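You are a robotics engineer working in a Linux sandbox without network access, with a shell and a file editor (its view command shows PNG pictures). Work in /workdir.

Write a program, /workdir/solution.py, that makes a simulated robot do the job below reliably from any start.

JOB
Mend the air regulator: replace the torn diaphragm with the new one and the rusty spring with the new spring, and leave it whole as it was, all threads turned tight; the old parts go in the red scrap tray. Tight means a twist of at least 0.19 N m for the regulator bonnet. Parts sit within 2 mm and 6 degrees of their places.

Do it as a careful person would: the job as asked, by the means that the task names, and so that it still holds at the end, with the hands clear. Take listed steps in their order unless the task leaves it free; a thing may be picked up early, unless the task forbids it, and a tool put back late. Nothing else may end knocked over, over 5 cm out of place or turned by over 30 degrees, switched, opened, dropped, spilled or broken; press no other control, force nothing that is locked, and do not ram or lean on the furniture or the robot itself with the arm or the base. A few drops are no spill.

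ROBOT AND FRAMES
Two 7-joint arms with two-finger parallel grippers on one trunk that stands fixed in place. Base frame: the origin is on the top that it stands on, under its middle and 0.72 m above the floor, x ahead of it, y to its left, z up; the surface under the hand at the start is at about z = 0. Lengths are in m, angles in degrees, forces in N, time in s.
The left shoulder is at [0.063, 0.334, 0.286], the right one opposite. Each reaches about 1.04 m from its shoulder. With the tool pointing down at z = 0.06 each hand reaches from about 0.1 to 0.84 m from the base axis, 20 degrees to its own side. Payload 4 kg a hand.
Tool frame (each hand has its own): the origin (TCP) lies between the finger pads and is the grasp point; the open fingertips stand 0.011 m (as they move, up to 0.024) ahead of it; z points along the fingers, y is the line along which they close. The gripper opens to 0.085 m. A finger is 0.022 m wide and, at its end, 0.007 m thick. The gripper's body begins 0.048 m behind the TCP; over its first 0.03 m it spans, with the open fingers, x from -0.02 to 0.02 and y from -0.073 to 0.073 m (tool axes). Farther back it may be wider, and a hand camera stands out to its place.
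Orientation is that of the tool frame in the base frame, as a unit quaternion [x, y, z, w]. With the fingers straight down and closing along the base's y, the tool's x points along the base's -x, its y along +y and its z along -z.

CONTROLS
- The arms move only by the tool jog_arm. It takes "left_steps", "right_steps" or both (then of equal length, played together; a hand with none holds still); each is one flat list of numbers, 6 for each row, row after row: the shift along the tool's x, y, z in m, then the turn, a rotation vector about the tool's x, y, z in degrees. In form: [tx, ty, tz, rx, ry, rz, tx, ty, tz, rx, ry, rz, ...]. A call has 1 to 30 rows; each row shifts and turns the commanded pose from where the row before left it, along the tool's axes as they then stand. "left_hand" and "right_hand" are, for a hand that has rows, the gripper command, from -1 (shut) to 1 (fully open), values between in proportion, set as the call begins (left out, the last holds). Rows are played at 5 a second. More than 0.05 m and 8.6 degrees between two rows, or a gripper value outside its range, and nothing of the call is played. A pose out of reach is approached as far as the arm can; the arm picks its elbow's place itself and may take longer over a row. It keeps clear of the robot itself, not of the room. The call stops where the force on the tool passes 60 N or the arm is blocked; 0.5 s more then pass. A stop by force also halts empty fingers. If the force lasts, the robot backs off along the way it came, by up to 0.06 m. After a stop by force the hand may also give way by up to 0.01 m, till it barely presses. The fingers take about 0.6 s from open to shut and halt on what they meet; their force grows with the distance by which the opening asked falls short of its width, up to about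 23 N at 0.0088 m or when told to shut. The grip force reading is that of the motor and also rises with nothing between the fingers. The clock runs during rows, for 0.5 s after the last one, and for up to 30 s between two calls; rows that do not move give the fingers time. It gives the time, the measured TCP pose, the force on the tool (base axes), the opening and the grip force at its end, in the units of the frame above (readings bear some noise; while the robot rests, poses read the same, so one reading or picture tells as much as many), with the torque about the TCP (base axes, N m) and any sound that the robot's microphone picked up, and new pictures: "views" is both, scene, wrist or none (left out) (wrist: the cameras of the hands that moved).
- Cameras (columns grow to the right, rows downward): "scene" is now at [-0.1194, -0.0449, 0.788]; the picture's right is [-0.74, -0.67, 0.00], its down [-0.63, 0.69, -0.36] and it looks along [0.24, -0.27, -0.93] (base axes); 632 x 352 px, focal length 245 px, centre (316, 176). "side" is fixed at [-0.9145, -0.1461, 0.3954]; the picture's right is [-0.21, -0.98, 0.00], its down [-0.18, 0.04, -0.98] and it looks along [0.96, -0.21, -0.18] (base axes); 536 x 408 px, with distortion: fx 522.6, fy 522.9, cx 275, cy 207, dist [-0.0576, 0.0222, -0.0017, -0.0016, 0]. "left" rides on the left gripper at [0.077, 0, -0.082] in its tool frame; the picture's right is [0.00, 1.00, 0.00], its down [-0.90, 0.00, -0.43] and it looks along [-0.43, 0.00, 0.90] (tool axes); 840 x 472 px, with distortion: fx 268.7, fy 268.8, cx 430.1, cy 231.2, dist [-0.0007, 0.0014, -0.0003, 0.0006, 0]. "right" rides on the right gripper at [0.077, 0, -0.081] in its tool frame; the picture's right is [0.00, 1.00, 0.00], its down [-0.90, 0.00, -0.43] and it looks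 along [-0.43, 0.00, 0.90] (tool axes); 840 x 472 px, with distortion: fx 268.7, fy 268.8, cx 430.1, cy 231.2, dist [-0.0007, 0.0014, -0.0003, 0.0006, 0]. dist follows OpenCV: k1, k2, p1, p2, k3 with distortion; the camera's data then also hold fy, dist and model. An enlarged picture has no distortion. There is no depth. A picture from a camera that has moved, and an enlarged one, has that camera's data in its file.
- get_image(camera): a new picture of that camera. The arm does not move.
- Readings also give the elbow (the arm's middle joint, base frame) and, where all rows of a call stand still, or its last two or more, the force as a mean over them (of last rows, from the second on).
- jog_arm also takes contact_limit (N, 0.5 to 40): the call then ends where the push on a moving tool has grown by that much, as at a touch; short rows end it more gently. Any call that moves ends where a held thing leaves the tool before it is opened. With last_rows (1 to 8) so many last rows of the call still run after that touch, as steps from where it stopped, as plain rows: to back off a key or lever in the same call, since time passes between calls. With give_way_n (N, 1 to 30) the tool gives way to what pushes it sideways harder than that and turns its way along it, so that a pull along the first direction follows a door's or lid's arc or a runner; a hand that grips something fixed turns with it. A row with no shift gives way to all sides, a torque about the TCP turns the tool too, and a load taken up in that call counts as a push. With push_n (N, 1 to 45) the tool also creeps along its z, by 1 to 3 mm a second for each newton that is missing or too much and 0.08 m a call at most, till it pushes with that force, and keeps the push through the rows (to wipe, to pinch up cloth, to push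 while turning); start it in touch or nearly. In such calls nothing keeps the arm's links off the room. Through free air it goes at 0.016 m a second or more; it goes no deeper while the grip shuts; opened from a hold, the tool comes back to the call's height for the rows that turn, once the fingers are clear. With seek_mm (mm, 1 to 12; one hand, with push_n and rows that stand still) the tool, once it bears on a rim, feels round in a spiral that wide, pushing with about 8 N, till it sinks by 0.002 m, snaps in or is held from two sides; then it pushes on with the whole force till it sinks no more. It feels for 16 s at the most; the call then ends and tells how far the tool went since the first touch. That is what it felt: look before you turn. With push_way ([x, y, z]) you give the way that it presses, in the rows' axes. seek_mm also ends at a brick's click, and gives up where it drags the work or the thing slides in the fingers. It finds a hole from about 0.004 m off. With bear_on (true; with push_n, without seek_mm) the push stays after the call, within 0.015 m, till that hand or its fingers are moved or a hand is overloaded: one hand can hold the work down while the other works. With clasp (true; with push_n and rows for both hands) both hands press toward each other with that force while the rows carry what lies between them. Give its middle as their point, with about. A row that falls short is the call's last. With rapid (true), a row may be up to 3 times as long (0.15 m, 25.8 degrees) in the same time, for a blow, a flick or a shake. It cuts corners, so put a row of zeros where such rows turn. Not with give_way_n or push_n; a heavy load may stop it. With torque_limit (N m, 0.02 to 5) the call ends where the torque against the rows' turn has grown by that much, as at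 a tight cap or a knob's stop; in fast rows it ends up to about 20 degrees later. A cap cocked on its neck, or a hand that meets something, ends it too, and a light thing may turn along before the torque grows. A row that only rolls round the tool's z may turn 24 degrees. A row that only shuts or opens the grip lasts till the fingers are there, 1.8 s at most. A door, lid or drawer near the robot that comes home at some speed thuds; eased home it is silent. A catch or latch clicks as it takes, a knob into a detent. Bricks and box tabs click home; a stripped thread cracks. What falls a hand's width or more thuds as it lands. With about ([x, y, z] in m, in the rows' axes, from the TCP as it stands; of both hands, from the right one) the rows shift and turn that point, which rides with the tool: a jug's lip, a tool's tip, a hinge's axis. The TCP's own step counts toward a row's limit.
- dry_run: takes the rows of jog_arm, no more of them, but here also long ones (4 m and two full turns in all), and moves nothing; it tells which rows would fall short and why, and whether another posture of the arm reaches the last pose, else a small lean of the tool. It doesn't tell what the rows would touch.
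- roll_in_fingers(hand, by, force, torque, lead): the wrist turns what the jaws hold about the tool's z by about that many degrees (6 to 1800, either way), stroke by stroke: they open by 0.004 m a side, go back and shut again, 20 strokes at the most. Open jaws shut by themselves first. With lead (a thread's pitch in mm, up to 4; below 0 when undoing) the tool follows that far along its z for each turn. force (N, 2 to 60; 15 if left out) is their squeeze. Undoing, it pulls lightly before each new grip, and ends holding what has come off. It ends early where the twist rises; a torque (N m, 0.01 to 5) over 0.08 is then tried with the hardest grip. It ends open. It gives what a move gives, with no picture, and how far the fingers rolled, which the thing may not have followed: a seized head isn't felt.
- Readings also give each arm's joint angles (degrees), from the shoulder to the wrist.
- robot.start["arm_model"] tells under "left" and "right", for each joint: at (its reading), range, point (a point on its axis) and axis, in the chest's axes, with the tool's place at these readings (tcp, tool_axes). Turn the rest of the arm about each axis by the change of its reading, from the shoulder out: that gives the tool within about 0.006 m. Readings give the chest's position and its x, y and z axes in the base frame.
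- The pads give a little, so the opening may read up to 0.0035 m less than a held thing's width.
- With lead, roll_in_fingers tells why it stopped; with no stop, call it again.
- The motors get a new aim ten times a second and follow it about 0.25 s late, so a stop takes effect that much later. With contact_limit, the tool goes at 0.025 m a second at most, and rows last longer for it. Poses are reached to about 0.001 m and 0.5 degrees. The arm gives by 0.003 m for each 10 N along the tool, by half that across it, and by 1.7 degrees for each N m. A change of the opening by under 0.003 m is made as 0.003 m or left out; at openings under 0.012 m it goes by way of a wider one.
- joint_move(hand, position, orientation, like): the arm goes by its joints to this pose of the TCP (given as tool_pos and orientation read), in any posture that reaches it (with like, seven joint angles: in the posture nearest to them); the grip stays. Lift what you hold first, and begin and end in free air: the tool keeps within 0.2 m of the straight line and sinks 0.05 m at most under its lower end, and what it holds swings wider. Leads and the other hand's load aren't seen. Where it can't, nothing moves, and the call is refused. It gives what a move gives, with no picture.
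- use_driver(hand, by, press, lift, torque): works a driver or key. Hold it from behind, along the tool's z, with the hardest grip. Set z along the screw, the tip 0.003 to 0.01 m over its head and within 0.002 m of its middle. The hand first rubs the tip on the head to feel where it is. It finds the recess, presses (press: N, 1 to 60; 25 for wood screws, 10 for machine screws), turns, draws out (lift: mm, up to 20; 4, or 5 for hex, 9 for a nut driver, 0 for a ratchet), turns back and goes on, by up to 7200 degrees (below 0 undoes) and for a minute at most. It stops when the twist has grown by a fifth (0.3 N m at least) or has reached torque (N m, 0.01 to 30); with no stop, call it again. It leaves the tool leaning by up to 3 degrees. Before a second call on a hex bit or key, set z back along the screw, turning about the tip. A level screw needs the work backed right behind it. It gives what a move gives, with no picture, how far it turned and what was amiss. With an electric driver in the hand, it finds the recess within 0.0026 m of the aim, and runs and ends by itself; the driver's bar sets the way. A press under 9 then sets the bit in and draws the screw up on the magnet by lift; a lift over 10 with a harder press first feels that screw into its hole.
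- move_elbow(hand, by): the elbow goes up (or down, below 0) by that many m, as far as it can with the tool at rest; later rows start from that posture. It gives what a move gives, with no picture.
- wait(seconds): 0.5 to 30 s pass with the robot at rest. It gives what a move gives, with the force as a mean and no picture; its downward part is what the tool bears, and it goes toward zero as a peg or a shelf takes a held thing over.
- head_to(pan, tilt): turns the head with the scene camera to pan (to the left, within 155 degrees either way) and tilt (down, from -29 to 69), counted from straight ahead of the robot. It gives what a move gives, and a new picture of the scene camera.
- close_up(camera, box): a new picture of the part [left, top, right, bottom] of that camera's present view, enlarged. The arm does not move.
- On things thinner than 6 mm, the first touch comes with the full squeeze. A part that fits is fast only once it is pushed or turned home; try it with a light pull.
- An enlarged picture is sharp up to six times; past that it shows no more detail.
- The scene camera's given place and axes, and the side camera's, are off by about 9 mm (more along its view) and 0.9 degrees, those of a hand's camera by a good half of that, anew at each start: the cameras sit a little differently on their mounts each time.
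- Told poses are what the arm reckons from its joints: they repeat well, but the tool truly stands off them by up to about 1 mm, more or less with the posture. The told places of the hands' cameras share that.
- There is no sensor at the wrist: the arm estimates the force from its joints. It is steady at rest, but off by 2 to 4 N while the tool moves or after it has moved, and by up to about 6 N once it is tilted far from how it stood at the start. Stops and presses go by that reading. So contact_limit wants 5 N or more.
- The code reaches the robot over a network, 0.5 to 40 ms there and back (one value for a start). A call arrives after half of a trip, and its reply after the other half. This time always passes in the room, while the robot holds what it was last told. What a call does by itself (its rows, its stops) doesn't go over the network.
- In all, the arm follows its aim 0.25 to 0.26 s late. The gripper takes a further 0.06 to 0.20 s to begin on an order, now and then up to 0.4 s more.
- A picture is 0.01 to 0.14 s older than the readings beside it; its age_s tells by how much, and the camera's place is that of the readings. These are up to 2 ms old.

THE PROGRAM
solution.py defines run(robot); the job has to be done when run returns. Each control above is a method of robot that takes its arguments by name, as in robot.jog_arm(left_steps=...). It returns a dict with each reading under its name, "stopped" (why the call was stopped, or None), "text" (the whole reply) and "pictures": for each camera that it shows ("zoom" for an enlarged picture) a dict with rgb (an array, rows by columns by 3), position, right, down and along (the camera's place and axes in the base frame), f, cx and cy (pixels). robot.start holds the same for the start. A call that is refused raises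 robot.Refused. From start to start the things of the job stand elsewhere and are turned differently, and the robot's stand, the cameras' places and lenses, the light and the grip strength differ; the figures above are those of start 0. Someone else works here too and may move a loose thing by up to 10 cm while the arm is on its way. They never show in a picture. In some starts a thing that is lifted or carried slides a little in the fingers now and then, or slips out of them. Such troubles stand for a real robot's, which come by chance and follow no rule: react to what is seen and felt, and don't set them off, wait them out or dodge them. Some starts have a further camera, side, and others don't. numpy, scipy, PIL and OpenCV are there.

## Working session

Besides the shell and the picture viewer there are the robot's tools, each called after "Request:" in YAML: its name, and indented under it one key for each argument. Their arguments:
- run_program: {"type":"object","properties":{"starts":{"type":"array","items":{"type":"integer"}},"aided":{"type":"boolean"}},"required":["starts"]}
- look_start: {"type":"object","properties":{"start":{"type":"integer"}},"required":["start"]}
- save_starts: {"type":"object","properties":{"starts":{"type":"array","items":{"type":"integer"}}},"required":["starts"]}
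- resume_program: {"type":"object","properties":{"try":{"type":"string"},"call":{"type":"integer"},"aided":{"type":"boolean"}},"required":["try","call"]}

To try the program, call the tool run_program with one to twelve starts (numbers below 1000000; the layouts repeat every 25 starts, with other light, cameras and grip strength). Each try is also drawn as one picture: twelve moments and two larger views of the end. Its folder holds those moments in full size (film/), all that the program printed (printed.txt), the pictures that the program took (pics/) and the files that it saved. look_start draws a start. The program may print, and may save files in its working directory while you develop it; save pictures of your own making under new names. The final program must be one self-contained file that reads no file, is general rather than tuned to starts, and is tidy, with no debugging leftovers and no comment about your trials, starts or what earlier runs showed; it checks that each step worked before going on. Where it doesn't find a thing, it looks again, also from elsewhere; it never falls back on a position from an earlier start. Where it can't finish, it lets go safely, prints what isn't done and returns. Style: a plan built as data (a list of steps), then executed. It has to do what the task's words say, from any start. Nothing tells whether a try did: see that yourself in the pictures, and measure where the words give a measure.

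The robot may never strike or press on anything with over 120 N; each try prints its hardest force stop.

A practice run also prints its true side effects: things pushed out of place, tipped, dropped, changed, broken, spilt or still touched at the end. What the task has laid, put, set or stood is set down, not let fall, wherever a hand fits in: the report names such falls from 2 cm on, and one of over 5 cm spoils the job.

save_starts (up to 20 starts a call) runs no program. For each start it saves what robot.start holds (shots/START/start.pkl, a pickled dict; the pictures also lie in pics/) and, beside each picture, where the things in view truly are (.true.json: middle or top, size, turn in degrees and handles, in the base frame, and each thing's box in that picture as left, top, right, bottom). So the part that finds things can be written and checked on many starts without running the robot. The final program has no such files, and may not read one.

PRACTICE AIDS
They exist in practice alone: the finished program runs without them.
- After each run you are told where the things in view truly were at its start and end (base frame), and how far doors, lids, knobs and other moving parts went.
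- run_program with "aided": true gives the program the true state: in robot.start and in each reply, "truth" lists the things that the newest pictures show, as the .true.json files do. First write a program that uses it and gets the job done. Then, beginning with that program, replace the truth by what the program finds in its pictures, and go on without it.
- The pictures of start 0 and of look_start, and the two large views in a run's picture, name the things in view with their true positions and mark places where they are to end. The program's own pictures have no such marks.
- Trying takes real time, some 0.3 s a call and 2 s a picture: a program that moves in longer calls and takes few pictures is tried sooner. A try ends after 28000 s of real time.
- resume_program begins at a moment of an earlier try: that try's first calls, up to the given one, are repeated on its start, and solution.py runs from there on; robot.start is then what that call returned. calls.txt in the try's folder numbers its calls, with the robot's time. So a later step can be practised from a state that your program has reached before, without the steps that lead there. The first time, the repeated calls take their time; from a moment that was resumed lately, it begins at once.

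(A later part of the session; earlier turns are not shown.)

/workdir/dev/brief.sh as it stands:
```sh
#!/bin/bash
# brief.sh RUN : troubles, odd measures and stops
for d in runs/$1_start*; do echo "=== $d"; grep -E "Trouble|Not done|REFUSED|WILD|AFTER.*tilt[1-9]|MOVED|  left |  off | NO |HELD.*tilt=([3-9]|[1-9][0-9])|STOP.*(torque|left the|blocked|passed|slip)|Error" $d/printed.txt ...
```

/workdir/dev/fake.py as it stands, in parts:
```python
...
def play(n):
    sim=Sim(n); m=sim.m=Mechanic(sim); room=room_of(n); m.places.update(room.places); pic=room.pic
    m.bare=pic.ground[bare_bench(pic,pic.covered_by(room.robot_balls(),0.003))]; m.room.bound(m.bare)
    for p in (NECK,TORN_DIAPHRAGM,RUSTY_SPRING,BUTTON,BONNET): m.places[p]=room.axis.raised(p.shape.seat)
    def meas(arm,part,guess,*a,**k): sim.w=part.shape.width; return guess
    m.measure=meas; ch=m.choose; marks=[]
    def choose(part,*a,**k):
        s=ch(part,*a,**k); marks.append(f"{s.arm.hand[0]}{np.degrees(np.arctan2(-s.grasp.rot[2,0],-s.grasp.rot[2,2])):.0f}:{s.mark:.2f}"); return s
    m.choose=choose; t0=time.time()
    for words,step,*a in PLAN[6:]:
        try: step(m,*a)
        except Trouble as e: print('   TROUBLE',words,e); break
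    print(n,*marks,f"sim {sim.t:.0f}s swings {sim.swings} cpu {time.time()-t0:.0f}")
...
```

```bash
cd /workdir && sed -i 's/    m.measure=meas; ch=m.choose/    m.measure=meas; m.check_seat=lambda *a: None; ch=m.choose/' dev/fake.py && timeout 500 python dev/fake.py 0 3 | grep -v left
```

```text
   TROUBLE screw the bonnet on tight the fingers missed the bonnet
0 l20:0.44 l10:0.92 l30:0.61 r30:0.31 l10:0.41 l10:0.94 l10:0.93 l20:0.52 sim 340s swings 31 cpu 8
   TROUBLE screw the bonnet on tight the fingers missed the bonnet
3 r-0:0.84 r-0:0.97 r10:0.89 r20:0.63 r20:0.74 r-0:0.97 r-0:0.97 r-0:0.98 sim 294s swings 25 cpu 8
```

Request:
run_program:
  starts: [31,27,26,28,29,30,32,33,34,35,36,38]
  aided: true

```text
start 31: the program ran to its end; ended at 244 s after 155 calls; force stops 0; side effects: rg rusty is still touched; picture: runs/028_start31/film.png
truly, at the start (base frame, m): new diaphragm middle [0.164, -0.334, 0.009], turned 120.0 degrees; new spring middle [0.133, -0.155, 0.017], turned 180.0 degrees; regulator bonnet middle [0.095, -0.209, 0.094], turned -45.0 degrees; scrap top [0.302, -0.457, 0.004], turned -67.0 degrees; regulator leaflet middle [0.341, -0.124, 0.133], turned -52.0 degrees; red scrap tray middle [0.302, -0.457, 0.015], turned -67.0 degrees
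truly, at the end (base frame, m): new diaphragm middle [0.164, -0.334, 0.009], turned 120.0 degrees; new spring middle [0.133, -0.155, 0.017], turned 180.0 degrees; spring button middle [0.256, -0.309, 0.008], turned -75.0 degrees; regulator bonnet middle [-0.104, -0.148, 0.037], turned 114.0 degrees; torn diaphragm middle [0.095, -0.209, 0.072], turned -45.0 degrees; rusty spring middle [0.31, -0.436, 0.022], turned 12.0 degrees; scrap top [0.302, -0.457, 0.004], turned -67.0 degrees; red scrap tray middle [0.302, -0.457, 0.015], turned -67.0 degrees; regulator leaflet middle [0.341, -0.124, 0.133], turned -52.0 degrees
67.0 tiltNone @243
END regulator leaflet [0.341, -0.124, 0.133] z[0.0, 0.265] yaw-52.0 tilt0 @243
END red scrap tray [0.302, -0.457, 0.015] z[0.0, 0.03] yaw-67.0 tilt0 @243
END spring button [0.256, -0.309, 0.008] z[0.0, 0.016] yaw-75.0 tilt0 @243
END torn diaphragm [0.095, -0.209, 0.072] z[0.063, 0.081] yaw-45.0 tilt0 @243
END rusty spring [0.31, -0.436, 0.022] z[0.004, 0.04] yaw12.0 tilt4 @243

start 27: the program ran to its end; ended at 617 s after 354 calls; force stops 0; side effects: none; picture: runs/028_start27/film.png
truly, at the start (base frame, m): new diaphragm middle [0.223, -0.311, 0.009], turned 133.0 degrees; new spring middle [0.129, -0.13, 0.017], turned 3.0 degrees; regulator bonnet middle [0.095, -0.209, 0.094], turned -45.0 degrees; scrap top [0.343, -0.444, 0.004], turned -54.0 degrees; regulator leaflet middle [0.425, -0.129, 0.133], turned -26.0 degrees; red scrap tray middle [0.343, -0.444, 0.015], turned -54.0 degrees
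truly, at the end (base frame, m): new diaphragm middle [0.095, -0.208, 0.072], turned 94.0 degrees; new spring middle [0.095, -0.209, 0.084], turned -86.0 degrees; regulator bonnet middle [0.095, -0.209, 0.094], turned 127.0 degrees; torn diaphragm middle [0.339, -0.472, 0.013], turned -65.0 degrees; rusty spring middle [0.348, -0.417, 0.021], turned 85.0 degrees; scrap top [0.344, -0.445, 0.004], turned -54.0 degrees; regulator leaflet middle [0.425, -0.129, 0.133], turned -26.0 degrees
 tiltNone @617
END regulator leaflet [0.425, -0.129, 0.133] z[0.0, 0.265] yaw-26.0 tilt0 @617
END red scrap tray [0.344, -0.445, 0.015] z[0.0, 0.03] yaw-54.0 tilt0 @609
END spring button [0.095, -0.208, 0.103] z[0.095, 0.111] yaw-65.0 tilt0 @464
END torn diaphragm [0.339, -0.472, 0.013] z[0.004, 0.022] yaw-65.0 tilt0 @330
END rusty spring [0.348, -0.417, 0.021] z[0.004, 0.038] yaw85.0 tilt0 @330

start 26: the program ran to its end; ended at 579 s after 322 calls; force stops 0; side effects: none; picture: runs/028_start26/film.png
truly, at the start (base frame, m): new diaphragm middle [0.172, 0.01, 0.009], turned 39.0 degrees; new spring middle [0.239, -0.121, 0.017], turned 103.0 degrees; regulator bonnet middle [0.08, -0.085, 0.094], turned 90.0 degrees; scrap top [0.08, 0.174, 0.004], turned 116.0 degrees
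truly, at the end (base frame, m): new diaphragm middle [0.08, -0.085, 0.072], turned 69.0 degrees; new spring middle [0.08, -0.085, 0.084], turned 93.0 degrees; regulator bonnet middle [0.08, -0.085, 0.094], turned -114.0 degrees; torn diaphragm middle [0.116, 0.192, 0.013], turned 10.0 degrees; rusty spring middle [0.071, 0.147, 0.021], turned 150.0 degrees; scrap top [0.08, 0.174, 0.004], turned 116.0 degrees
16.0 tiltNone @578
END red scrap tray [0.08, 0.174, 0.015] z[0.0, 0.03] yaw116.0 tilt0 @570
END regulator leaflet [-0.201, 0.095, 0.133] z[0.0, 0.265] yaw93.0 tilt0 @570
END torn diaphragm [0.116, 0.192, 0.013] z[0.004, 0.022] yaw10.0 tilt0 @444
END spring button [0.079, -0.085, 0.103] z[0.095, 0.111] yaw-150.0 tilt0 @426
END rusty spring [0.071, 0.147, 0.021] z[0.004, 0.038] yaw150.0 tilt0 @444

start 28: the program ran to its end; ended at 556 s after 317 calls; force stops 0; side effects: none; picture: runs/028_start28/film.png
truly, at the start (base frame, m): new diaphragm middle [0.094, 0.07, 0.009], turned 48.0 degrees; new spring middle [0.207, 0.083, 0.017], turned -87.0 degrees; regulator bonnet middle [0.12, 0.185, 0.094], turned -90.0 degrees; scrap top [0.177, -0.088, 0.004], turned -93.0 degrees; regulator leaflet middle [0.482, 0.164, 0.133], turned -85.0 degrees; red scrap tray middle [0.177, -0.088, 0.015], turned -93.0 degrees
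truly, at the end (base frame, m): new diaphragm middle [0.12, 0.185, 0.072], turned 12.0 degrees; new spring middle [0.12, 0.185, 0.084], turned -97.0 degrees; regulator bonnet middle [0.12, 0.185, 0.094], turned 106.0 degrees; torn diaphragm middle [0.157, -0.107, 0.013], turned -50.0 degrees; rusty spring middle [0.197, -0.068, 0.021], turned -42.0 degrees; scrap top [0.177, -0.088, 0.004], turned -93.0 degrees
0 tiltNone @556
END regulator leaflet [0.482, 0.164, 0.133] z[0.0, 0.265] yaw-85.0 tilt0 @545
END red scrap tray [0.177, -0.088, 0.015] z[0.0, 0.03] yaw-93.0 tilt0 @545
END torn diaphragm [0.157, -0.107, 0.013] z[0.004, 0.022] yaw-50.0 tilt0 @410
END spring button [0.119, 0.185, 0.103] z[0.095, 0.111] yaw-53.0 tilt0 @395
END rusty spring [0.197, -0.068, 0.021] z[0.004, 0.038] yaw-42.0 tilt0 @410

start 29: the program ran to its end; ended at 619 s after 413 calls; force stops 0; side effects: rg spring is still touched; picture: runs/028_start29/film.png
truly, at the start (base frame, m): new diaphragm middle [0.186, 0.06, 0.009], turned -6.0 degrees; new spring middle [0.253, 0.007, 0.017], turned -16.0 degrees; regulator bonnet middle [0.08, -0.085, 0.094], turned 90.0 degrees; scrap top [0.034, 0.148, 0.004], turned 74.0 degrees
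truly, at the end (base frame, m): new diaphragm middle [0.08, -0.085, 0.072], turned -26.0 degrees; new spring middle [0.081, -0.086, 0.146], turned -63.0 degrees; spring button middle [-0.039, -0.224, 0.008], turned 150.0 degrees; regulator bonnet middle [0.18, -0.245, 0.037], turned -63.0 degrees; torn diaphragm middle [-0.002, 0.158, 0.013], turned -40.0 degrees; rusty spring middle [0.049, 0.123, 0.021], turned 50.0 degrees; scrap top [0.034, 0.148, 0.004], turned 74.0 degrees; red scrap tray middle [0.034, 0.148, 0.015], turned 74.0 degrees; regulator leaflet middle [-0.223, 0.047, 0.133], turned 86.0 degrees
w74.0 tiltNone @617
END red scrap tray [0.034, 0.148, 0.015] z[0.0, 0.03] yaw74.0 tilt0 @617
END regulator leaflet [-0.223, 0.047, 0.133] z[0.0, 0.265] yaw86.0 tilt0 @617
END torn diaphragm [-0.002, 0.158, 0.013] z[0.004, 0.022] yaw-40.0 tilt0 @617
END spring button [-0.039, -0.224, 0.008] z[0.0, 0.016] yaw150.0 tilt0 @617
END rusty spring [0.049, 0.123, 0.021] z[0.004, 0.038] yaw50.0 tilt0 @617

start 30: the program ran to its end; ended at 422 s after 231 calls; force stops 0; side effects: none; picture: runs/028_start30/film.png
truly, at the start (base frame, m): new diaphragm middle [0.162, -0.384, 0.009], turned 127.0 degrees; new spring middle [0.203, -0.304, 0.017], turned 139.0 degrees; regulator bonnet middle [0.095, -0.209, 0.094], turned -45.0 degrees; scrap top [0.333, -0.42, 0.004], turned -50.0 degrees; regulator leaflet middle [0.381, -0.103, 0.133], turned -53.0 degrees; red scrap tray middle [0.333, -0.42, 0.015], turned -50.0 degrees
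truly, at the end (base frame, m): new diaphragm middle [0.162, -0.384, 0.009], turned 127.0 degrees; new spring middle [0.203, -0.304, 0.017], turned 139.0 degrees; spring button middle [0.0, 0.194, 0.008], turned -91.0 degrees; regulator bonnet middle [-0.085, -0.129, 0.037], turned 119.0 degrees; torn diaphragm middle [0.096, -0.209, 0.072], turned -45.0 degrees; rusty spring middle [0.096, -0.209, 0.084], turned -45.0 degrees; scrap top [0.333, -0.42, 0.004], turned -50.0 degrees; regulator leaflet middle [0.381, -0.103, 0.133], turned -53.0 degrees
0.0 tiltNone @421
END regulator leaflet [0.381, -0.103, 0.133] z[0.0, 0.265] yaw-53.0 tilt0 @421
END red scrap tray [0.333, -0.42, 0.015] z[0.0, 0.03] yaw-50.0 tilt0 @398
END spring button [0.0, 0.194, 0.008] z[0.0, 0.016] yaw-91.0 tilt180 @421
END torn diaphragm [0.096, -0.209, 0.072] z[0.063, 0.081] yaw-45.0 tilt0 @421
END rusty spring [0.096, -0.209, 0.084] z[0.067, 0.101] yaw-45.0 tilt0 @421

start 32: the program ran to its end; ended at 654 s after 390 calls; force stops 0; side effects: none; picture: runs/028_start32/film.png
truly, at the start (base frame, m): new diaphragm middle [0.197, 0.279, 0.009], turned 17.0 degrees; new spring middle [0.24, 0.125, 0.017], turned -35.0 degrees; regulator bonnet middle [0.13, 0.165, 0.094], turned 90.0 degrees; scrap top [0.209, 0.469, 0.004], turned 75.0 degrees; red scrap tray middle [0.209, 0.469, 0.015], turned 75.0 degrees
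truly, at the end (base frame, m): new diaphragm middle [0.13, 0.165, 0.072], turned 17.0 degrees; new spring middle [0.13, 0.165, 0.084], turned -17.0 degrees; regulator bonnet middle [0.13, 0.165, 0.094], turned 57.0 degrees; torn diaphragm middle [0.235, 0.484, 0.013], turned -120.0 degrees; rusty spring middle [0.205, 0.45, 0.021], turned 160.0 degrees; scrap top [0.209, 0.469, 0.004], turned 75.0 degrees; red scrap tray middle [0.209, 0.469, 0.015], turned 75.0 degrees
yaw75.0 tiltNone @654
END red scrap tray [0.209, 0.469, 0.015] z[0.0, 0.03] yaw75.0 tilt0 @654
END regulator leaflet [-0.211, 0.289, 0.133] z[0.0, 0.265] yaw84.0 tilt0 @644
END spring button [0.13, 0.164, 0.103] z[0.095, 0.111] yaw29.0 tilt0 @654
END torn diaphragm [0.235, 0.484, 0.013] z[0.004, 0.022] yaw-120.0 tilt0 @654
END rusty spring [0.205, 0.45, 0.021] z[0.004, 0.038] yaw160.0 tilt0 @654

start 33: the program ran to its end; ended at 625 s after 370 calls; force stops 0; side effects: none; picture: runs/028_start33/film.png
truly, at the start (base frame, m): new diaphragm middle [0.209, -0.089, 0.009], turned -56.0 degrees; new spring middle [0.166, 0.041, 0.017], turned -59.0 degrees; regulator bonnet middle [0.08, -0.085, 0.094], turned 90.0 degrees; scrap top [0.123, 0.174, 0.004], turned 83.0 degrees
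truly, at the end (base frame, m): new diaphragm middle [0.08, -0.085, 0.072], turned 50.0 degrees; new spring middle [0.08, -0.085, 0.084], turned -35.0 degrees; spring button middle [0.08, -0.085, 0.103], turned 100.0 degrees; regulator bonnet middle [0.08, -0.085, 0.094], turned -15.0 degrees; torn diaphragm middle [0.108, 0.196, 0.013], turned -70.0 degrees; rusty spring middle [0.122, 0.154, 0.021], turned 40.0 degrees; scrap top [0.123, 0.174, 0.004], turned 83.0 degrees
aw83.0 tiltNone @625
END red scrap tray [0.123, 0.174, 0.015] z[0.0, 0.03] yaw83.0 tilt0 @616
END regulator leaflet [-0.176, 0.185, 0.133] z[0.0, 0.265] yaw91.0 tilt0 @616
END spring button [0.08, -0.085, 0.103] z[0.095, 0.111] yaw100.0 tilt0 @625
END torn diaphragm [0.108, 0.196, 0.013] z[0.004, 0.022] yaw-70.0 tilt0 @625
END rusty spring [0.122, 0.154, 0.021] z[0.004, 0.038] yaw40.0 tilt0 @625

start 34: the program ran to its end; ended at 816 s after 519 calls; force stops 0; side effects: none; picture: runs/028_start34/film.png
truly, at the start (base frame, m): new diaphragm middle [0.225, -0.124, 0.009], turned 138.0 degrees; new spring middle [0.047, -0.088, 0.017], turned -168.0 degrees; regulator bonnet middle [0.08, -0.185, 0.094], turned 90.0 degrees; scrap top [0.113, 0.14, 0.004], turned 104.0 degrees
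truly, at the end (base frame, m): new diaphragm middle [0.08, -0.185, 0.072], turned -163.0 degrees; new spring middle [0.081, -0.185, 0.084], turned -58.0 degrees; regulator bonnet middle [0.08, -0.185, 0.094], turned -115.0 degrees; torn diaphragm middle [0.088, 0.154, 0.013], turned -30.0 degrees; rusty spring middle [0.136, 0.124, 0.021], turned -49.0 degrees; scrap top [0.113, 0.14, 0.004], turned 104.0 degrees
04.0 tiltNone @816
END red scrap tray [0.113, 0.14, 0.015] z[0.0, 0.03] yaw104.0 tilt0 @813
END regulator leaflet [-0.251, -0.162, 0.133] z[0.0, 0.265] yaw79.0 tilt0 @813
END spring button [0.08, -0.185, 0.103] z[0.095, 0.111] yaw110.0 tilt0 @816
END torn diaphragm [0.088, 0.154, 0.013] z[0.004, 0.022] yaw-30.0 tilt0 @816
END rusty spring [0.136, 0.124, 0.021] z[0.004, 0.038] yaw-49.0 tilt0 @816

start 35: the program ran to its end; ended at 705 s after 433 calls; force stops 0; side effects: none; picture: runs/028_start35/film.png
truly, at the start (base frame, m): new diaphragm middle [0.055, -0.096, 0.009], turned -113.0 degrees; new spring middle [0.271, -0.337, 0.017], turned 97.0 degrees; regulator bonnet middle [0.095, -0.209, 0.094], turned -45.0 degrees; scrap top [0.299, -0.492, 0.004], turned -18.0 degrees; regulator leaflet middle [0.407, -0.053, 0.133], turned -46.0 degrees; red scrap tray middle [0.299, -0.492, 0.015], turned -18.0 degrees
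truly, at the end (base frame, m): new diaphragm middle [0.096, -0.209, 0.072], turned -4.0 degrees; new spring middle [0.096, -0.209, 0.084], turned 56.0 degrees; regulator bonnet middle [0.095, -0.209, 0.094], turned 115.0 degrees; torn diaphragm middle [0.294, -0.511, 0.013], turned -55.0 degrees; rusty spring middle [0.314, -0.455, 0.021], turned -15.0 degrees; scrap top [0.299, -0.492, 0.004], turned -18.0 degrees; regulator leaflet middle [0.407, -0.053, 0.133], turned -46.0 degrees
tiltNone @705
END regulator leaflet [0.407, -0.053, 0.133] z[0.0, 0.265] yaw-46.0 tilt0 @705
END red scrap tray [0.299, -0.492, 0.015] z[0.0, 0.03] yaw-18.0 tilt0 @695
END spring button [0.096, -0.209, 0.103] z[0.095, 0.111] yaw-45.0 tilt0 @541
END torn diaphragm [0.294, -0.511, 0.013] z[0.004, 0.022] yaw-55.0 tilt0 @705
END rusty spring [0.314, -0.455, 0.021] z[0.004, 0.038] yaw-15.0 tilt0 @705

start 36: the program ran to its end; ended at 652 s after 441 calls; force stops 0; side effects: rg spring is still touched; picture: runs/028_start36/film.png
truly, at the start (base frame, m): new diaphragm middle [0.153, -0.029, 0.009], turned 175.0 degrees; new spring middle [0.218, -0.206, 0.017], turned -24.0 degrees; regulator bonnet middle [0.13, -0.185, 0.094], turned 90.0 degrees; scrap top [0.155, 0.146, 0.004], turned 67.0 degrees
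truly, at the end (base frame, m): new diaphragm middle [0.13, -0.185, 0.072], turned -165.0 degrees; new spring middle [0.132, -0.186, 0.146], turned -35.0 degrees; spring button middle [0.231, -0.345, 0.008], turned 130.0 degrees; regulator bonnet middle [0.25, -0.025, 0.037], turned -65.0 degrees; torn diaphragm middle [0.138, 0.156, 0.013], turned 60.0 degrees; rusty spring middle [0.193, 0.132, 0.021], turned 70.0 degrees; scrap top [0.155, 0.146, 0.004], turned 67.0 degrees; regulator leaflet middle [-0.19, -0.177, 0.133], turned 92.0 degrees; red scrap tray middle [0.155, 0.146, 0.015], turned 67.0 degrees
 yaw67.0 tiltNone @650
END regulator leaflet [-0.19, -0.177, 0.133] z[0.0, 0.265] yaw92.0 tilt0 @650
END red scrap tray [0.155, 0.146, 0.015] z[0.0, 0.03] yaw67.0 tilt0 @650
END spring button [0.231, -0.345, 0.008] z[0.0, 0.016] yaw130.0 tilt0 @650
END torn diaphragm [0.138, 0.156, 0.013] z[0.004, 0.022] yaw60.0 tilt0 @650
END rusty spring [0.193, 0.132, 0.021] z[0.004, 0.038] yaw70.0 tilt0 @650

start 38: the program ran to its end; ended at 637 s after 372 calls; force stops 0; side effects: none; picture: runs/028_start38/film.png
truly, at the start (base frame, m): new diaphragm middle [0.198, -0.334, 0.009], turned 107.0 degrees; new spring middle [0.228, -0.208, 0.017], turned 26.0 degrees; regulator bonnet middle [0.095, -0.209, 0.094], turned -45.0 degrees; scrap top [0.318, -0.389, 0.004], turned -42.0 degrees; regulator leaflet middle [0.377, -0.152, 0.133], turned -46.0 degrees; red scrap tray middle [0.318, -0.389, 0.015], turned -42.0 degrees
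truly, at the end (base frame, m): new diaphragm middle [0.095, -0.208, 0.072], turned 57.0 degrees; new spring middle [0.095, -0.209, 0.084], turned -119.0 degrees; regulator bonnet middle [0.095, -0.209, 0.094], turned 113.0 degrees; torn diaphragm middle [0.292, -0.419, 0.013], turned -110.0 degrees; rusty spring middle [0.316, -0.362, 0.021], turned 93.0 degrees; scrap top [0.318, -0.389, 0.004], turned -42.0 degrees; regulator leaflet middle [0.377, -0.152, 0.133], turned -46.0 degrees
tiltNone @637
END regulator leaflet [0.377, -0.152, 0.133] z[0.0, 0.265] yaw-46.0 tilt0 @637
END red scrap tray [0.318, -0.389, 0.015] z[0.0, 0.03] yaw-42.0 tilt0 @628
END spring button [0.095, -0.209, 0.103] z[0.095, 0.111] yaw-36.0 tilt0 @481
END torn diaphragm [0.292, -0.419, 0.013] z[0.004, 0.022] yaw-110.0 tilt0 @407
END rusty spring [0.316, -0.362, 0.021] z[0.004, 0.038] yaw93.0 tilt0 @338
```

```bash
cd /workdir; dev/brief.sh 028 170 | grep -v " NO " | cut -c1-330
```

```text
=== runs/028_start26
  left 0.0009  off [0.0988 0.0953 0.6079]  left -0.0005  off [-0.308   0.6935 -0.478 ]  left 0.0007  off [-0.691   0.1618 -0.0508]  left 0.0057
  #290 525.1 l n12 {'torque_limit': 0.3} p=[ 0.079  -0.0859  0.1157] yaw=-107.9 tilt=10.7 F=[1.0, -0.5, 0.5] T=[0.11, 0.05, 0.11] w=0.0343 g=25.9 STOP stopped in row 11 (
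  #302 549.4 l n12 {'torque_limit': 0.3} p=[ 0.0807 -0.0873  0.1147] yaw=-66.8 tilt=10.7 F=[-0.5, -0.2, 0.7] T=[-0.07, -0.2, -0.44] w=0.034 g=24.6 STOP stopped in row 6 (
  #306 554.7 l n13 {'torque_limit': 0.3} p=[ 0.0803 -0.0857  0.1143] yaw=-46.9 tilt=11.1 F=[0.9, 0.1, 0.8] T=[0.11, 0.05, -0.09] w=0.034 g=24.0 STOP stopped in row 4 (lef
  #310 559.2 l n12 {'torque_limit': 0.3} p=[ 0.0818 -0.0859  0.1143] yaw=-31.6 tilt=11.0 F=[0.6, -1.8, -0.6] T=[0.0, -0.03, -0.3] w=0.0348 g=25.8 STOP stopped in row 2 (l
  #314 563.0 l n12 {'torque_limit': 0.3} p=[ 0.0812 -0.0857  0.1147] yaw=-32.1 tilt=11.0 F=[0.8, -1.8, -0.8] T=[-0.07, 0.05, -0.17] w=0.0348 g=25.6 STOP stopped in row 2 
  off [ 0.8121 -0.2366  0.8762]
=== runs/028_start27
  REFUSED joint_move it found no way there; nothing moved [73.08562640293133, 69.98542177374304, 0.0, 28.266382182490077, 11.776783059747146, 65.34392582164043, 143.52604
  REFUSED joint_move it found no way there; nothing moved [73.08562640293133, 69.98542177374304, 0.0, 28.266382182490077, 11.776783059747146, 65.34392582164043, 143.52604
  REFUSED joint_move it found no way there; nothing moved [66.38962720979117, 69.84500434278891, 0.0, 34.06987367877906, -15.296627978179856, 49.3434221148716, -149.12682
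  left 0.0036
  M19 new diaphragm HELD sup=0.53 ok pos=[ 0.0939 -0.2098  0.116 ] tilt=3.3 moved=[-0.5 -0.2  0.2] err=[ 0.3 -0.6  0.5] [0.094, -0.209, 0.124] z[0.114, 0.135] yaw104.0 ti
  left 0.0008  off [0.3026 0.3581 1.0826]  left -0.0009  off [ 0.4148 -0.0032 -0.7237]  left 0.0005  off [-0.4028  0.2258  0.0911]  left 0.0056
  #295 513.4 l n12 {'torque_limit': 0.3} p=[ 0.0976 -0.2091  0.1191] yaw=-0.0 tilt=19.8 F=[0.9, 1.0, 0.3] T=[-0.05, 0.01, 0.37] w=0.0339 g=24.8 STOP stopped in row 12 (le
  #311 546.4 l n12 {'torque_limit': 0.3} p=[ 0.0977 -0.2089  0.1181] yaw=1.6 tilt=20.0 F=[0.3, 0.1, -0.4] T=[0.26, -0.03, 0.33] w=0.0345 g=24.7 STOP stopped in row 12 (le
  #331 589.1 l n13 {'torque_limit': 0.3} p=[ 0.0973 -0.2047  0.117 ] yaw=69.0 tilt=19.8 F=[3.3, 1.4, 1.6] T=[0.05, -0.08, -0.17] w=0.0348 g=24.6 STOP stopped in row 5 (le
  #335 594.5 l n13 {'torque_limit': 0.3} p=[ 0.097  -0.2048  0.118 ] yaw=72.7 tilt=20.3 F=[-0.2, 3.1, 1.3] T=[-0.07, -0.09, -0.02] w=0.0348 g=24.2 STOP stopped in row 5 (
  #339 598.7 l n13 {'torque_limit': 0.3} p=[ 0.0954 -0.2058  0.1185] yaw=95.3 tilt=20.5 F=[0.7, -0.9, 1.1] T=[0.02, -0.08, -0.51] w=0.0348 g=24.8 STOP stopped in row 2 (l
  off [ 0.5779 -0.039   0.3029]
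=== runs/028_start28
  left 0.0004  off [ 0.1048 -0.0556  0.4427]  left -0.0007  off [-0.3921  0.0406 -0.5326]  left 0.0006  off [-0.5257  0.004   0.0531]  left 0.0049
  #272 470.4 r n12 {'torque_limit': 0.3} p=[0.1194 0.1841 0.1153] yaw=18.2 tilt=0.1 F=[-1.1, -0.7, 1.5] T=[0.13, -0.03, 0.06] w=0.0348 g=27.6 STOP stopped in row 4 (right
  #292 515.2 r n13 {'torque_limit': 0.3} p=[0.1199 0.1856 0.113 ] yaw=-47.4 tilt=0.2 F=[-0.9, -0.6, 0.8] T=[0.15, -0.06, 0.0] w=0.0341 g=27.3 STOP stopped in row 13 (righ
  #300 529.6 r n12 {'torque_limit': 0.3} p=[0.1206 0.1847 0.1132] yaw=32.9 tilt=0.2 F=[-0.5, -0.5, 1.1] T=[-0.02, -0.13, -0.21] w=0.0337 g=28.0 STOP stopped in row 3 (rig
  #304 534.0 r n12 {'torque_limit': 0.3} p=[0.121  0.1849 0.1134] yaw=31.3 tilt=0.1 F=[-2.1, 0.9, 1.9] T=[-0.06, -0.3, -0.25] w=0.0341 g=26.0 STOP stopped in row 3 (right
  #308 537.9 r n12 {'torque_limit': 0.3} p=[0.1219 0.1857 0.1135] yaw=38.5 tilt=0.1 F=[0.5, 2.3, 2.4] T=[-0.05, 0.0, -0.21] w=0.0341 g=27.8 STOP stopped in row 2 (right h
  off [0.3955 0.1766 0.2113]
=== runs/028_start29
  WILD [94.57747152336435, -2.8766626056751363, 0.0, 122.8495957999217, 17.13153568062799, 51.694228641619134, -64.60430409480934]
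  left 0.0007  off [ 0.1309 -0.013   0.2505]  left 0.0101  left 0.0103  left 0.0101  left 0.0102
Trouble while trying to fit the new spring: the new spring does not go home.
  AFTER new spring [0.081, -0.086, 0.146] z[0.128, 0.163] yaw-64.0 tilt2 @402
  left 0.0099  left 0.0099  left 0.0098  left 0.0093
Trouble while trying to fit the new spring: the new spring does not go home.
  AFTER new spring [0.081, -0.086, 0.145] z[0.128, 0.163] yaw-63.0 tilt2 @458
  left 0.0099  left 0.0102  left 0.0100  left 0.0105
Trouble while trying to fit the new spring: the new spring does not go home.
  AFTER new spring [0.082, -0.087, 0.147] z[0.129, 0.164] yaw-63.0 tilt2 @514
  left 0.0097  left 0.0102  left 0.0098  left 0.0092
Trouble while trying to fit the new spring: the new spring does not go home.
  AFTER new spring [0.082, -0.087, 0.147] z[0.129, 0.164] yaw-63.0 tilt3 @566
  left 0.0091  left 0.0100  left 0.0097  left 0.0102
Trouble while trying to fit the new spring: the new spring does not go home.
  AFTER new spring [0.081, -0.086, 0.146] z[0.129, 0.164] yaw-63.0 tilt2 @617
Not done: fit the new spring; put the spring button back; screw the bonnet on tight; take the hands away.
=== runs/028_start30
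  WILD [135.15425781512155, 22.551953612927495, -1.1807731492647102, 142.1058382503141, 16.628669784890562, 34.95492829623052, 20.2081571026704]
  #111 219.0 joint l n1 {} p=[0.0356 0.1469 0.1365] yaw=-28.4 tilt=23.4 F=[1.0, -0.2, -0.8] T=[0.15, -0.04, 0.17] w=0.0 g=27.3 q=[70.1, 13.6, 0.5, 137.3, -21.6, 48.7, -23
Trouble while trying to lay the spring button aside: the spring button slipped in the fingers.
  AFTER spring button [-0.025, 0.122, 0.008] z[0.0, 0.016] yaw-91.0 tilt180 @220
  WILD [135.1370022151478, -0.09136035880305826, 0.0, 128.81077043387256, 3.6270676500483603, 54.89265724597655, -142.24915886585933]
Trouble while trying to lay the spring button aside: the spring button is not where it was.
  AFTER spring button [-0.025, 0.122, 0.008] z[0.0, 0.016] yaw-91.0 tilt180 @283
Trouble while trying to lay the spring button aside: the spring button is not where it was.
  AFTER spring button [0.0, 0.194, 0.008] z[0.0, 0.016] yaw-91.0 tilt180 @312
  WILD [62.99577991985885, 0.9522403550439265, 0.0, 98.86241193020453, 18.724902114405523, 95.26482705484403, -128.89535151119668]
  WILD [26.80243827154817, 0.30840598995862933, 0.0, 80.25076488989663, 1.3066163147879877, 101.77676622210333, -151.08829293400095]
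  WILD [96.6787125308488, 3.0399038675543544, 6.534674335025895, 127.07672731211679, 10.449821832368936, 73.06420252641615, -2.0702730535248435]
Trouble while trying to lay the spring button aside: the spring button is not where it was.
  AFTER spring button [0.0, 0.194, 0.008] z[0.0, 0.016] yaw-91.0 tilt180 @361
  WILD [27.049377855139227, 0.24795235403118454, 0.0, 80.3116342656977, 1.2962902789047916, 101.78190137729183, -151.33707805180123]
  WILD [119.98392085223747, -3.5987535995333246, 0.0, 125.72123298750193, -4.567949834749953, 61.86371286868189, 136.3539235225652]
Trouble while trying to lay the spring button aside: the spring button is not where it was.
  AFTER spring button [0.0, 0.194, 0.008] z[0.0, 0.016] yaw-91.0 tilt180 @421
Not done: lay the spring button aside; scrap the rusty spring; scrap the torn diaphragm; fit the new diaphragm; fit the new spring; put the spring button back; screw the 
=== runs/028_start31
  M12 rusty spring HELD sup=0.30 ok pos=[ 0.3132 -0.4209  0.0516] tilt=7.2 moved=[ 1.6  7.7 -2.2] err=[1.8 9.1 9.4] [0.312, -0.428, 0.059] z[0.042, 0.076] yaw11.0 tilt0 @
Trouble while trying to scrap the rusty spring: the left arm did not follow.
  AFTER rusty spring [0.31, -0.436, 0.022] z[0.004, 0.04] yaw12.0 tilt4 @243
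Trouble while trying to scrap the rusty spring: the hand cannot bring the rusty spring to its place.
  AFTER rusty spring [0.31, -0.436, 0.022] z[0.004, 0.04] yaw12.0 tilt4 @243
Trouble while trying to scrap the rusty spring: the hand cannot bring the rusty spring to its place.
  AFTER rusty spring [0.31, -0.436, 0.022] z[0.004, 0.04] yaw12.0 tilt4 @243
Trouble while trying to scrap the rusty spring: the hand cannot bring the rusty spring to its place.
  AFTER rusty spring [0.31, -0.436, 0.022] z[0.004, 0.04] yaw12.0 tilt4 @243
Trouble while trying to scrap the rusty spring: the hand cannot bring the rusty spring to its place.
  AFTER rusty spring [0.31, -0.436, 0.022] z[0.004, 0.04] yaw12.0 tilt4 @243
Not done: scrap the rusty spring; scrap the torn diaphragm; fit the new diaphragm; fit the new spring; put the spring button back; screw the bonnet on tight; take the han
=== runs/028_start32
  WILD [-53.53646386614311, -0.01698688154860406, 0.0, 126.32164174924043, 9.823204128459508, 49.81823311413626, -66.40160285063763]
  #96 194.7 r n12 {} p=[0.131  0.1655 0.1762] yaw=-129.8 tilt=0.1 F=[-0.8, -1.4, -0.2] T=[0.12, -0.24, -0.03] w=0.0181 g=2.7 STOP stopped in row 10 (right hand): the held
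Trouble while trying to unscrew the bonnet: the regulator bonnet slipped in the fingers.
  left 0.0005  off [-0.0751  0.0096  0.5157]  left -0.0010  off [ 0.2892 -0.3133 -0.5294]  left 0.0011  off [ 0.4721 -0.4393  0.245 ]
  #284 474.8 joint r n1 {} p=[0.039  0.1039 0.2588] yaw=146.1 tilt=-4.6 F=[-0.4, 1.0, -0.1] T=[-0.11, -0.03, -0.09] w=0.0 g=16.4 q=[87.6, 17.8, -3.2, 94.6, -3.0, 64.7, 56
Trouble while trying to screw the bonnet on tight: the regulator bonnet slipped in the fingers.
Trouble while trying to screw the bonnet on tight: the regulator bonnet is not where it was.
  left 0.0054
  #343 569.6 r n12 {'torque_limit': 0.3} p=[0.1283 0.1638 0.1158] yaw=30.9 tilt=0.3 F=[0.8, -0.8, 0.9] T=[0.05, 0.08, 0.23] w=0.0348 g=21.5 STOP stopped in row 3 (right h
  #371 625.5 r n13 {'torque_limit': 0.3} p=[0.1283 0.1629 0.1134] yaw=42.8 tilt=0.6 F=[0.0, 1.0, 0.6] T=[-0.11, -0.08, -0.16] w=0.0337 g=21.3 STOP stopped in row 3 (right
  #375 629.3 r n12 {'torque_limit': 0.3} p=[0.1273 0.1626 0.1134] yaw=39.9 tilt=0.6 F=[-0.6, -1.0, -0.1] T=[0.09, -0.02, 0.1] w=0.034 g=21.7 STOP stopped in row 3 (right 
  #379 633.3 r n13 {'torque_limit': 0.3} p=[0.1275 0.1627 0.1135] yaw=41.7 tilt=0.6 F=[0.3, 0.4, 0.0] T=[-0.04, -0.09, 0.01] w=0.034 g=21.9 STOP stopped in row 2 (right h
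  off [0.6062 0.7574 0.5045]
=== runs/028_start33
  left 0.0012  off [-0.0075  0.0166  0.5792]  left 0.0105  left 0.0007  off [-0.7464  0.4693  0.1488]
  #235 416.0 l n8 {} p=[ 0.1785 -0.2445  0.0434] yaw=-30.3 tilt=0.3 F=[-0.8, -0.4, -2.1] T=[-0.09, 0.05, -0.27] w=0.0 g=18.9 STOP stopped in row 1 (left hand): the held t
Trouble while trying to put the spring button back: the spring button slipped in the fingers.
  left 0.0006  off [-0.2963  0.214   0.3166]  left 0.0054
  #295 498.5 l n13 {'torque_limit': 0.3} p=[ 0.0807 -0.0855  0.1276] yaw=-49.5 tilt=10.7 F=[-0.5, 0.6, 0.0] T=[-0.43, -0.05, -0.26] w=0.0347 g=23.9 STOP stopped in row 4 
  #299 504.6 l n13 {'torque_limit': 0.3} p=[ 0.0802 -0.0862  0.1273] yaw=-88.4 tilt=10.6 F=[0.9, 0.2, -0.3] T=[-0.2, 0.13, -0.11] w=0.034 g=23.3 STOP stopped in row 9 (le
  #303 510.6 l n12 {'torque_limit': 0.3} p=[ 0.0809 -0.086   0.1273] yaw=-49.3 tilt=10.5 F=[0.3, -0.5, 0.4] T=[-0.33, 0.15, 0.0] w=0.034 g=23.8 STOP stopped in row 3 (lef
  #315 532.0 l n12 {'torque_limit': 0.3} p=[ 0.0814 -0.0865  0.1268] yaw=-43.4 tilt=10.4 F=[2.1, 0.7, 0.7] T=[-0.39, 0.15, -0.13] w=0.034 g=23.7 STOP stopped in row 4 (le
  #319 537.9 l n12 {'torque_limit': 0.3} p=[ 0.0803 -0.0871  0.1262] yaw=-81.8 tilt=10.3 F=[-0.7, -1.0, 0.2] T=[-0.39, 0.11, -0.14] w=0.0347 g=23.8 STOP stopped in row 8 
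  #327 552.2 l n13 {'torque_limit': 0.3} p=[ 0.0814 -0.0864  0.126 ] yaw=-37.5 tilt=10.3 F=[-0.7, 0.5, 0.6] T=[-0.34, -0.16, -0.28] w=0.0347 g=23.9 STOP stopped in row 3 
  #343 585.3 l n12 {'torque_limit': 0.3} p=[ 0.0803 -0.0873  0.1247] yaw=-72.4 tilt=10.3 F=[0.8, 0.9, -1.4] T=[-0.48, 0.21, -0.24] w=0.0347 g=24.3 STOP stopped in row 6 (
  #347 592.7 l n13 {'torque_limit': 0.3} p=[ 0.0792 -0.0867  0.1246] yaw=-118.2 tilt=10.4 F=[0.4, 0.9, -0.5] T=[-0.23, 0.4, -0.02] w=0.0344 g=23.4 STOP stopped in row 13 
  #351 599.1 l n12 {'torque_limit': 0.3} p=[ 0.0816 -0.0864  0.1252] yaw=-32.6 tilt=10.0 F=[0.5, -0.1, 0.5] T=[-0.36, 0.04, -0.15] w=0.034 g=22.6 STOP stopped in row 2 (l
  #355 602.6 l n12 {'torque_limit': 0.3} p=[ 0.0819 -0.0864  0.1251] yaw=-31.5 tilt=10.2 F=[1.0, 0.0, 0.4] T=[-0.36, 0.32, -0.04] w=0.034 g=23.6 STOP stopped in row 2 (le
  #359 606.8 l n12 {'torque_limit': 0.3} p=[ 0.0811 -0.086   0.1252] yaw=-31.3 tilt=10.1 F=[0.7, 0.9, -0.2] T=[-0.44, 0.11, -0.19] w=0.034 g=24.1 STOP stopped in row 2 (l
  off [0.7207 0.0131 0.5666]
=== runs/028_start34
  left 0.0049  left 0.0011  off [ 0.3471 -0.1746  0.8444]  left 0.0100  left 0.0098  left 0.0083
  M36 new spring HELD sup=0.29 ok pos=[ 0.0799 -0.1848  0.1165] tilt=3.3 moved=[ 0.   0.1 -0.5] err=[-2.2  0.3 -2.1] [0.083, -0.185, 0.136] z[0.118, 0.153] yaw-68.0 tilt2
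  left 0.0092
Trouble while trying to fit the new spring: the new spring does not go home.
  AFTER new spring [0.081, -0.186, 0.147] z[0.129, 0.164] yaw-68.0 tilt1 @427
  M39 new spring HELD sup=0.30 ok pos=[ 0.0801 -0.1846  0.1177] tilt=3.7 moved=[ 0.2 -0.1  0.9] err=[-2.   0.3 -0.8] [0.081, -0.185, 0.136] z[0.118, 0.153] yaw-58.0 tilt2
  left 0.0105
  M41 new spring HELD sup=0.30 ok pos=[ 0.0802 -0.185   0.1277] tilt=3.2 moved=[ 0.1 -0.1 -1. ] err=[-0.9  0.1 -1.9] [0.082, -0.185, 0.147] z[0.129, 0.164] yaw-58.0 tilt2
  M42 new spring HELD sup=0.31 ok pos=[ 0.0796 -0.1849  0.1178] tilt=3.2 moved=[0.  0.1 0.7] err=[-2.3 -0.  -1.8] [0.081, -0.185, 0.136] z[0.119, 0.154] yaw-58.0 tilt1 @4
  left 0.0105
  M44 new spring HELD sup=0.30 ok pos=[ 0.0807 -0.1853  0.1275] tilt=3.1 moved=[-0.2 -0.1 -0.7] err=[-1.4 -0.1 -2. ] [0.083, -0.185, 0.146] z[0.129, 0.164] yaw-58.0 tilt2
  M45 new spring HELD sup=0.31 ok pos=[ 0.0795 -0.185   0.1174] tilt=3.1 moved=[-0.   0.1  0.7] err=[-2.4 -0.1 -1.1] [0.081, -0.185, 0.136] z[0.118, 0.153] yaw-58.0 tilt1
  left 0.0109
  M47 new spring HELD sup=0.31 ok pos=[ 0.0818 -0.1857  0.1283] tilt=3.3 moved=[ 0.  -0.1 -0.8] err=[-1.3 -0.5 -2.2] [0.084, -0.185, 0.147] z[0.13, 0.165] yaw-58.0 tilt2 
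  M48 new spring HELD sup=0.31 ok pos=[ 0.0798 -0.1847  0.1181] tilt=3.2 moved=[-0.   0.1  0.7] err=[-2.1  0.2 -1.4] [0.081, -0.185, 0.136] z[0.119, 0.154] yaw-58.0 tilt1
  left 0.0119
Trouble while trying to fit the new spring: the new spring does not go home.
  AFTER new spring [0.087, -0.184, 0.147] z[0.129, 0.164] yaw-58.0 tilt3 @483
  left 0.0099  left 0.0098  left 0.0107  left 0.0099
Trouble while trying to fit the new spring: the new spring does not go home.
  AFTER new spring [0.082, -0.185, 0.146] z[0.128, 0.163] yaw-58.0 tilt2 @540
  left 0.0098  left 0.0101  left 0.0107  left 0.0109
Trouble while trying to fit the new spring: the new spring does not go home.
  AFTER new spring [0.083, -0.185, 0.146] z[0.129, 0.164] yaw-58.0 tilt2 @592
  left -0.0016  off [-0.3776 -0.0859 -2.1159]  left 0.0018  off [ 0.3359 -0.4322  0.1913]  left 0.0054
  #460 720.0 l n13 {'torque_limit': 0.3} p=[ 0.0811 -0.1821  0.1187] yaw=64.3 tilt=20.6 F=[0.1, -1.2, 2.1] T=[0.19, 0.06, 0.12] w=0.0347 g=33.2 STOP stopped in row 5 (lef
  #468 733.9 l n13 {'torque_limit': 0.3} p=[ 0.0814 -0.1826  0.1177] yaw=55.8 tilt=20.6 F=[0.9, 1.4, 1.5] T=[-0.06, 0.27, -0.11] w=0.0343 g=34.4 STOP stopped in row 6 (le
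  #488 774.6 l n13 {'torque_limit': 0.3} p=[ 0.0812 -0.1824  0.1165] yaw=59.3 tilt=20.8 F=[0.8, -0.2, 1.7] T=[-0.01, 0.16, -0.23] w=0.034 g=33.5 STOP stopped in row 7 (le
  #492 779.5 l n13 {'torque_limit': 0.3} p=[ 0.0807 -0.1798  0.1173] yaw=79.5 tilt=21.0 F=[0.6, 0.7, 1.8] T=[0.03, 0.18, -0.23] w=0.034 g=33.4 STOP stopped in row 3 (left
  #496 784.0 l n13 {'torque_limit': 0.3} p=[ 0.0793 -0.1807  0.1171] yaw=95.2 tilt=21.0 F=[0.3, -1.8, 0.0] T=[-0.03, 0.14, -0.24] w=0.0347 g=33.1 STOP stopped in row 2 (l
  #499 790.4 l n12 {'torque_limit': 0.3} p=[ 0.0859 -0.183   0.1181] yaw=17.7 tilt=21.2 F=[-3.3, -4.7, 1.6] T=[0.11, -0.38, 0.16] w=0.034 g=31.4 STOP stopped in row 12 (l
  #503 796.5 l n12 {'torque_limit': 0.3} p=[ 0.0808 -0.1801  0.1193] yaw=79.1 tilt=21.1 F=[-0.1, 0.4, 1.9] T=[0.15, 0.07, 0.02] w=0.034 g=30.3 STOP stopped in row 3 (left
  #507 801.0 l n12 {'torque_limit': 0.3} p=[ 0.0792 -0.1811  0.12  ] yaw=94.4 tilt=21.4 F=[0.9, -2.1, 1.4] T=[0.07, 0.28, -0.38] w=0.0347 g=33.1 STOP stopped in row 2 (le
  #511 805.1 l n12 {'torque_limit': 0.3} p=[ 0.0805 -0.1801  0.1205] yaw=79.5 tilt=21.7 F=[-0.3, 0.6, 2.1] T=[0.08, 0.14, -0.09] w=0.034 g=34.7 STOP stopped in row 4 (lef
  off [ 0.7606 -0.1606  0.5436]
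=== runs/028_start35
  WILD [-27.61312161139486, 3.065587472246989, 0.0, 118.98766323004656, 3.3205786836420828, 54.1792811324064, -37.146014011848536]
  left 0.0040  left 0.0045  left 0.0046  left 0.0047
Trouble while trying to fit the new diaphragm: the new diaphragm does not go home.
  left 0.0040  left 0.0048  left 0.0046  left 0.0042
Trouble while trying to fit the new diaphragm: the new diaphragm does not go home.
  left 0.0008  off [ 0.638  -0.1042  0.7126]  left -0.0005  off [ 0.5781 -0.623   0.055 ]  left 0.0003  off [ 0.3044 -0.8547  0.2499]  left 0.0052
  #374 593.0 l n13 {'torque_limit': 0.3} p=[ 0.0974 -0.208   0.1197] yaw=6.4 tilt=20.4 F=[-3.4, -1.8, 0.6] T=[0.09, -0.32, -0.02] w=0.0348 g=35.8 STOP stopped in row 13 (
  #386 618.9 l n12 {'torque_limit': 0.3} p=[ 0.0983 -0.2079  0.1196] yaw=10.0 tilt=20.5 F=[-1.5, 0.3, -0.2] T=[-0.15, -0.57, 0.09] w=0.0348 g=36.8 STOP stopped in row 12 
  #394 636.6 l n13 {'torque_limit': 0.3} p=[ 0.0979 -0.2069  0.1191] yaw=33.5 tilt=20.7 F=[-2.3, -0.5, 2.0] T=[0.12, -0.24, 0.02] w=0.0343 g=36.5 STOP stopped in row 9 (l
  #406 663.0 l n13 {'torque_limit': 0.3} p=[ 0.0983 -0.2078  0.1178] yaw=14.8 tilt=20.9 F=[-3.5, -0.2, 0.1] T=[0.0, -0.43, 0.23] w=0.0348 g=36.7 STOP stopped in row 12 (l
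  #410 670.8 l n13 {'torque_limit': 0.3} p=[ 0.0976 -0.2069  0.118 ] yaw=34.6 tilt=20.9 F=[-3.0, 0.2, -0.8] T=[-0.16, -0.23, -0.08] w=0.0341 g=36.5 STOP stopped in row 9 
  #414 676.8 l n13 {'torque_limit': 0.3} p=[ 0.0964 -0.205   0.1181] yaw=73.5 tilt=21.0 F=[0.0, -0.4, 0.1] T=[-0.01, -0.15, -0.24] w=0.0341 g=36.6 STOP stopped in row 4 (
  #418 681.0 l n13 {'torque_limit': 0.3} p=[ 0.0955 -0.2057  0.1183] yaw=92.9 tilt=21.2 F=[0.0, -2.7, -0.4] T=[-0.08, 0.01, -0.31] w=0.0348 g=37.1 STOP stopped in row 2 (
  #422 684.7 l n13 {'torque_limit': 0.3} p=[ 0.0954 -0.2072  0.1187] yaw=92.0 tilt=21.3 F=[-2.5, -6.5, 0.7] T=[0.38, -0.15, -0.3] w=0.0348 g=36.7 STOP stopped in row 2 (l
  off [0.4385 0.2471 0.6181]
=== runs/028_start36
  left 0.0009  off [0.1819 0.152  0.6249]  left 0.0095  left 0.0098  left 0.0083  left 0.0092
Trouble while trying to fit the new spring: the new spring does not go home.
  AFTER new spring [0.132, -0.185, 0.146] z[0.128, 0.163] yaw-34.0 tilt2 @409
  left 0.0088  left 0.0088  left 0.0091  left 0.0091
Trouble while trying to fit the new spring: the new spring does not go home.
  AFTER new spring [0.131, -0.186, 0.146] z[0.128, 0.163] yaw-34.0 tilt2 @471
  left 0.0088  left 0.0088  left 0.0080  left 0.0098
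Trouble while trying to fit the new spring: the new spring does not go home.
  AFTER new spring [0.132, -0.186, 0.146] z[0.129, 0.164] yaw-34.0 tilt2 @533
  left 0.0092  left 0.0090  left 0.0095  left 0.0089
Trouble while trying to fit the new spring: the new spring does not go home.
  AFTER new spring [0.132, -0.186, 0.146] z[0.128, 0.163] yaw-35.0 tilt2 @594
  left 0.0088  left 0.0093  left 0.0090  left 0.0088
Trouble while trying to fit the new spring: the new spring does not go home.
  AFTER new spring [0.132, -0.186, 0.146] z[0.128, 0.163] yaw-35.0 tilt2 @650
Not done: fit the new spring; put the spring button back; screw the bonnet on tight; take the hands away.
=== runs/028_start38
  WILD [-6.684706825568867, 0.7480690392086728, 0.0, 121.4258824934576, 4.722322158399805, 55.317315012639085, -58.80710061900939]
  REFUSED joint_move it found no way there; nothing moved [46.04310971114333, 7.544486631495886, 0.0, 72.40958250507492, 2.5559876379967648, 98.82968798841398, -64.003445
  REFUSED joint_move it found no way there; nothing moved [46.04310971114333, 7.544486631495886, 0.0, 72.40958250507492, 2.5559876379967648, 98.82968798841398, -64.003445
  REFUSED joint_move it found no way there; nothing moved [46.04310971114333, 7.544486631495886, 0.0, 72.40958250507492, 2.5559876379967648, 98.82968798841398, -64.003445
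  REFUSED joint_move it found no way there; nothing moved [46.04310971114333, 7.544486631495886, 0.0, 72.40958250507492, 2.5559876379967648, 98.82968798841398, -64.003445
Trouble while trying to unscrew the bonnet: it found no way there; nothing moved.
  REFUSED joint_move it found no way there; nothing moved [16.73597843590437, 11.003063515583818, 0.0, 82.11661026581982, 9.789119329160087, 56.087703019561076, -18.61402
  REFUSED joint_move it found no way there; nothing moved [36.267989217952184, 9.00153175779191, 2.0, 80.00830513290991, 6.494559664580043, 75.69385150978053, -46.0570102
  REFUSED joint_move it found no way there; nothing moved [46.03399460897609, 8.000765878895955, 3.0, 78.95415256645495, 4.847279832290022, 85.49692575489027, -59.7785051
  REFUSED joint_move it found no way there; nothing moved [50.91699730448804, 7.500382939447977, 3.5, 78.42707628322748, 4.023639916145012, 90.39846287744513, -66.6392525
Trouble while trying to unscrew the bonnet: it found no way there; nothing moved.
  REFUSED joint_move it found no way there; nothing moved [72.984547553325, 67.92611278372414, 0.0, 30.53953326400992, 8.233919766643027, 75.28649986746413, 125.242413069
  REFUSED joint_move it found no way there; nothing moved [68.6064229155943, 66.16836236216074, 0.0, 38.17213250688695, -11.852908696333913, 59.187404182393095, -144.1054
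  left 0.0034
  M19 new diaphragm HELD sup=0.52 ok pos=[ 0.0946 -0.2093  0.1171] tilt=3.5 moved=[-0.5 -0.5  0.1] err=[-0.   0.2  0.1] [0.095, -0.209, 0.126] z[0.115, 0.137] yaw77.0 til
  left 0.0007  off [0.3745 0.5441 0.842 ]  left -0.0012  off [-0.0625  0.0154 -0.7319]  left 0.0009  off [-0.5603 -0.2303  0.4536]  left 0.0054
  #343 609.4 l n13 {'torque_limit': 0.3} p=[ 0.0968 -0.2043  0.1161] yaw=67.6 tilt=19.9 F=[1.1, -0.9, 1.0] T=[0.0, 0.01, -0.33] w=0.0341 g=33.1 STOP stopped in row 5 (lef
  #347 614.2 l n12 {'torque_limit': 0.3} p=[ 0.095 -0.204  0.117] yaw=94.6 tilt=20.0 F=[-3.3, -1.6, -0.1] T=[0.19, -0.29, -0.12] w=0.0341 g=33.5 STOP stopped in row 2 (le
  #351 617.7 l n13 {'torque_limit': 0.3} p=[ 0.0948 -0.2039  0.1171] yaw=95.7 tilt=19.9 F=[0.4, -0.5, 1.9] T=[0.21, -0.04, -0.24] w=0.0341 g=32.4 STOP stopped in row 2 (l
  off [0.4058 0.5558 0.1793]
```

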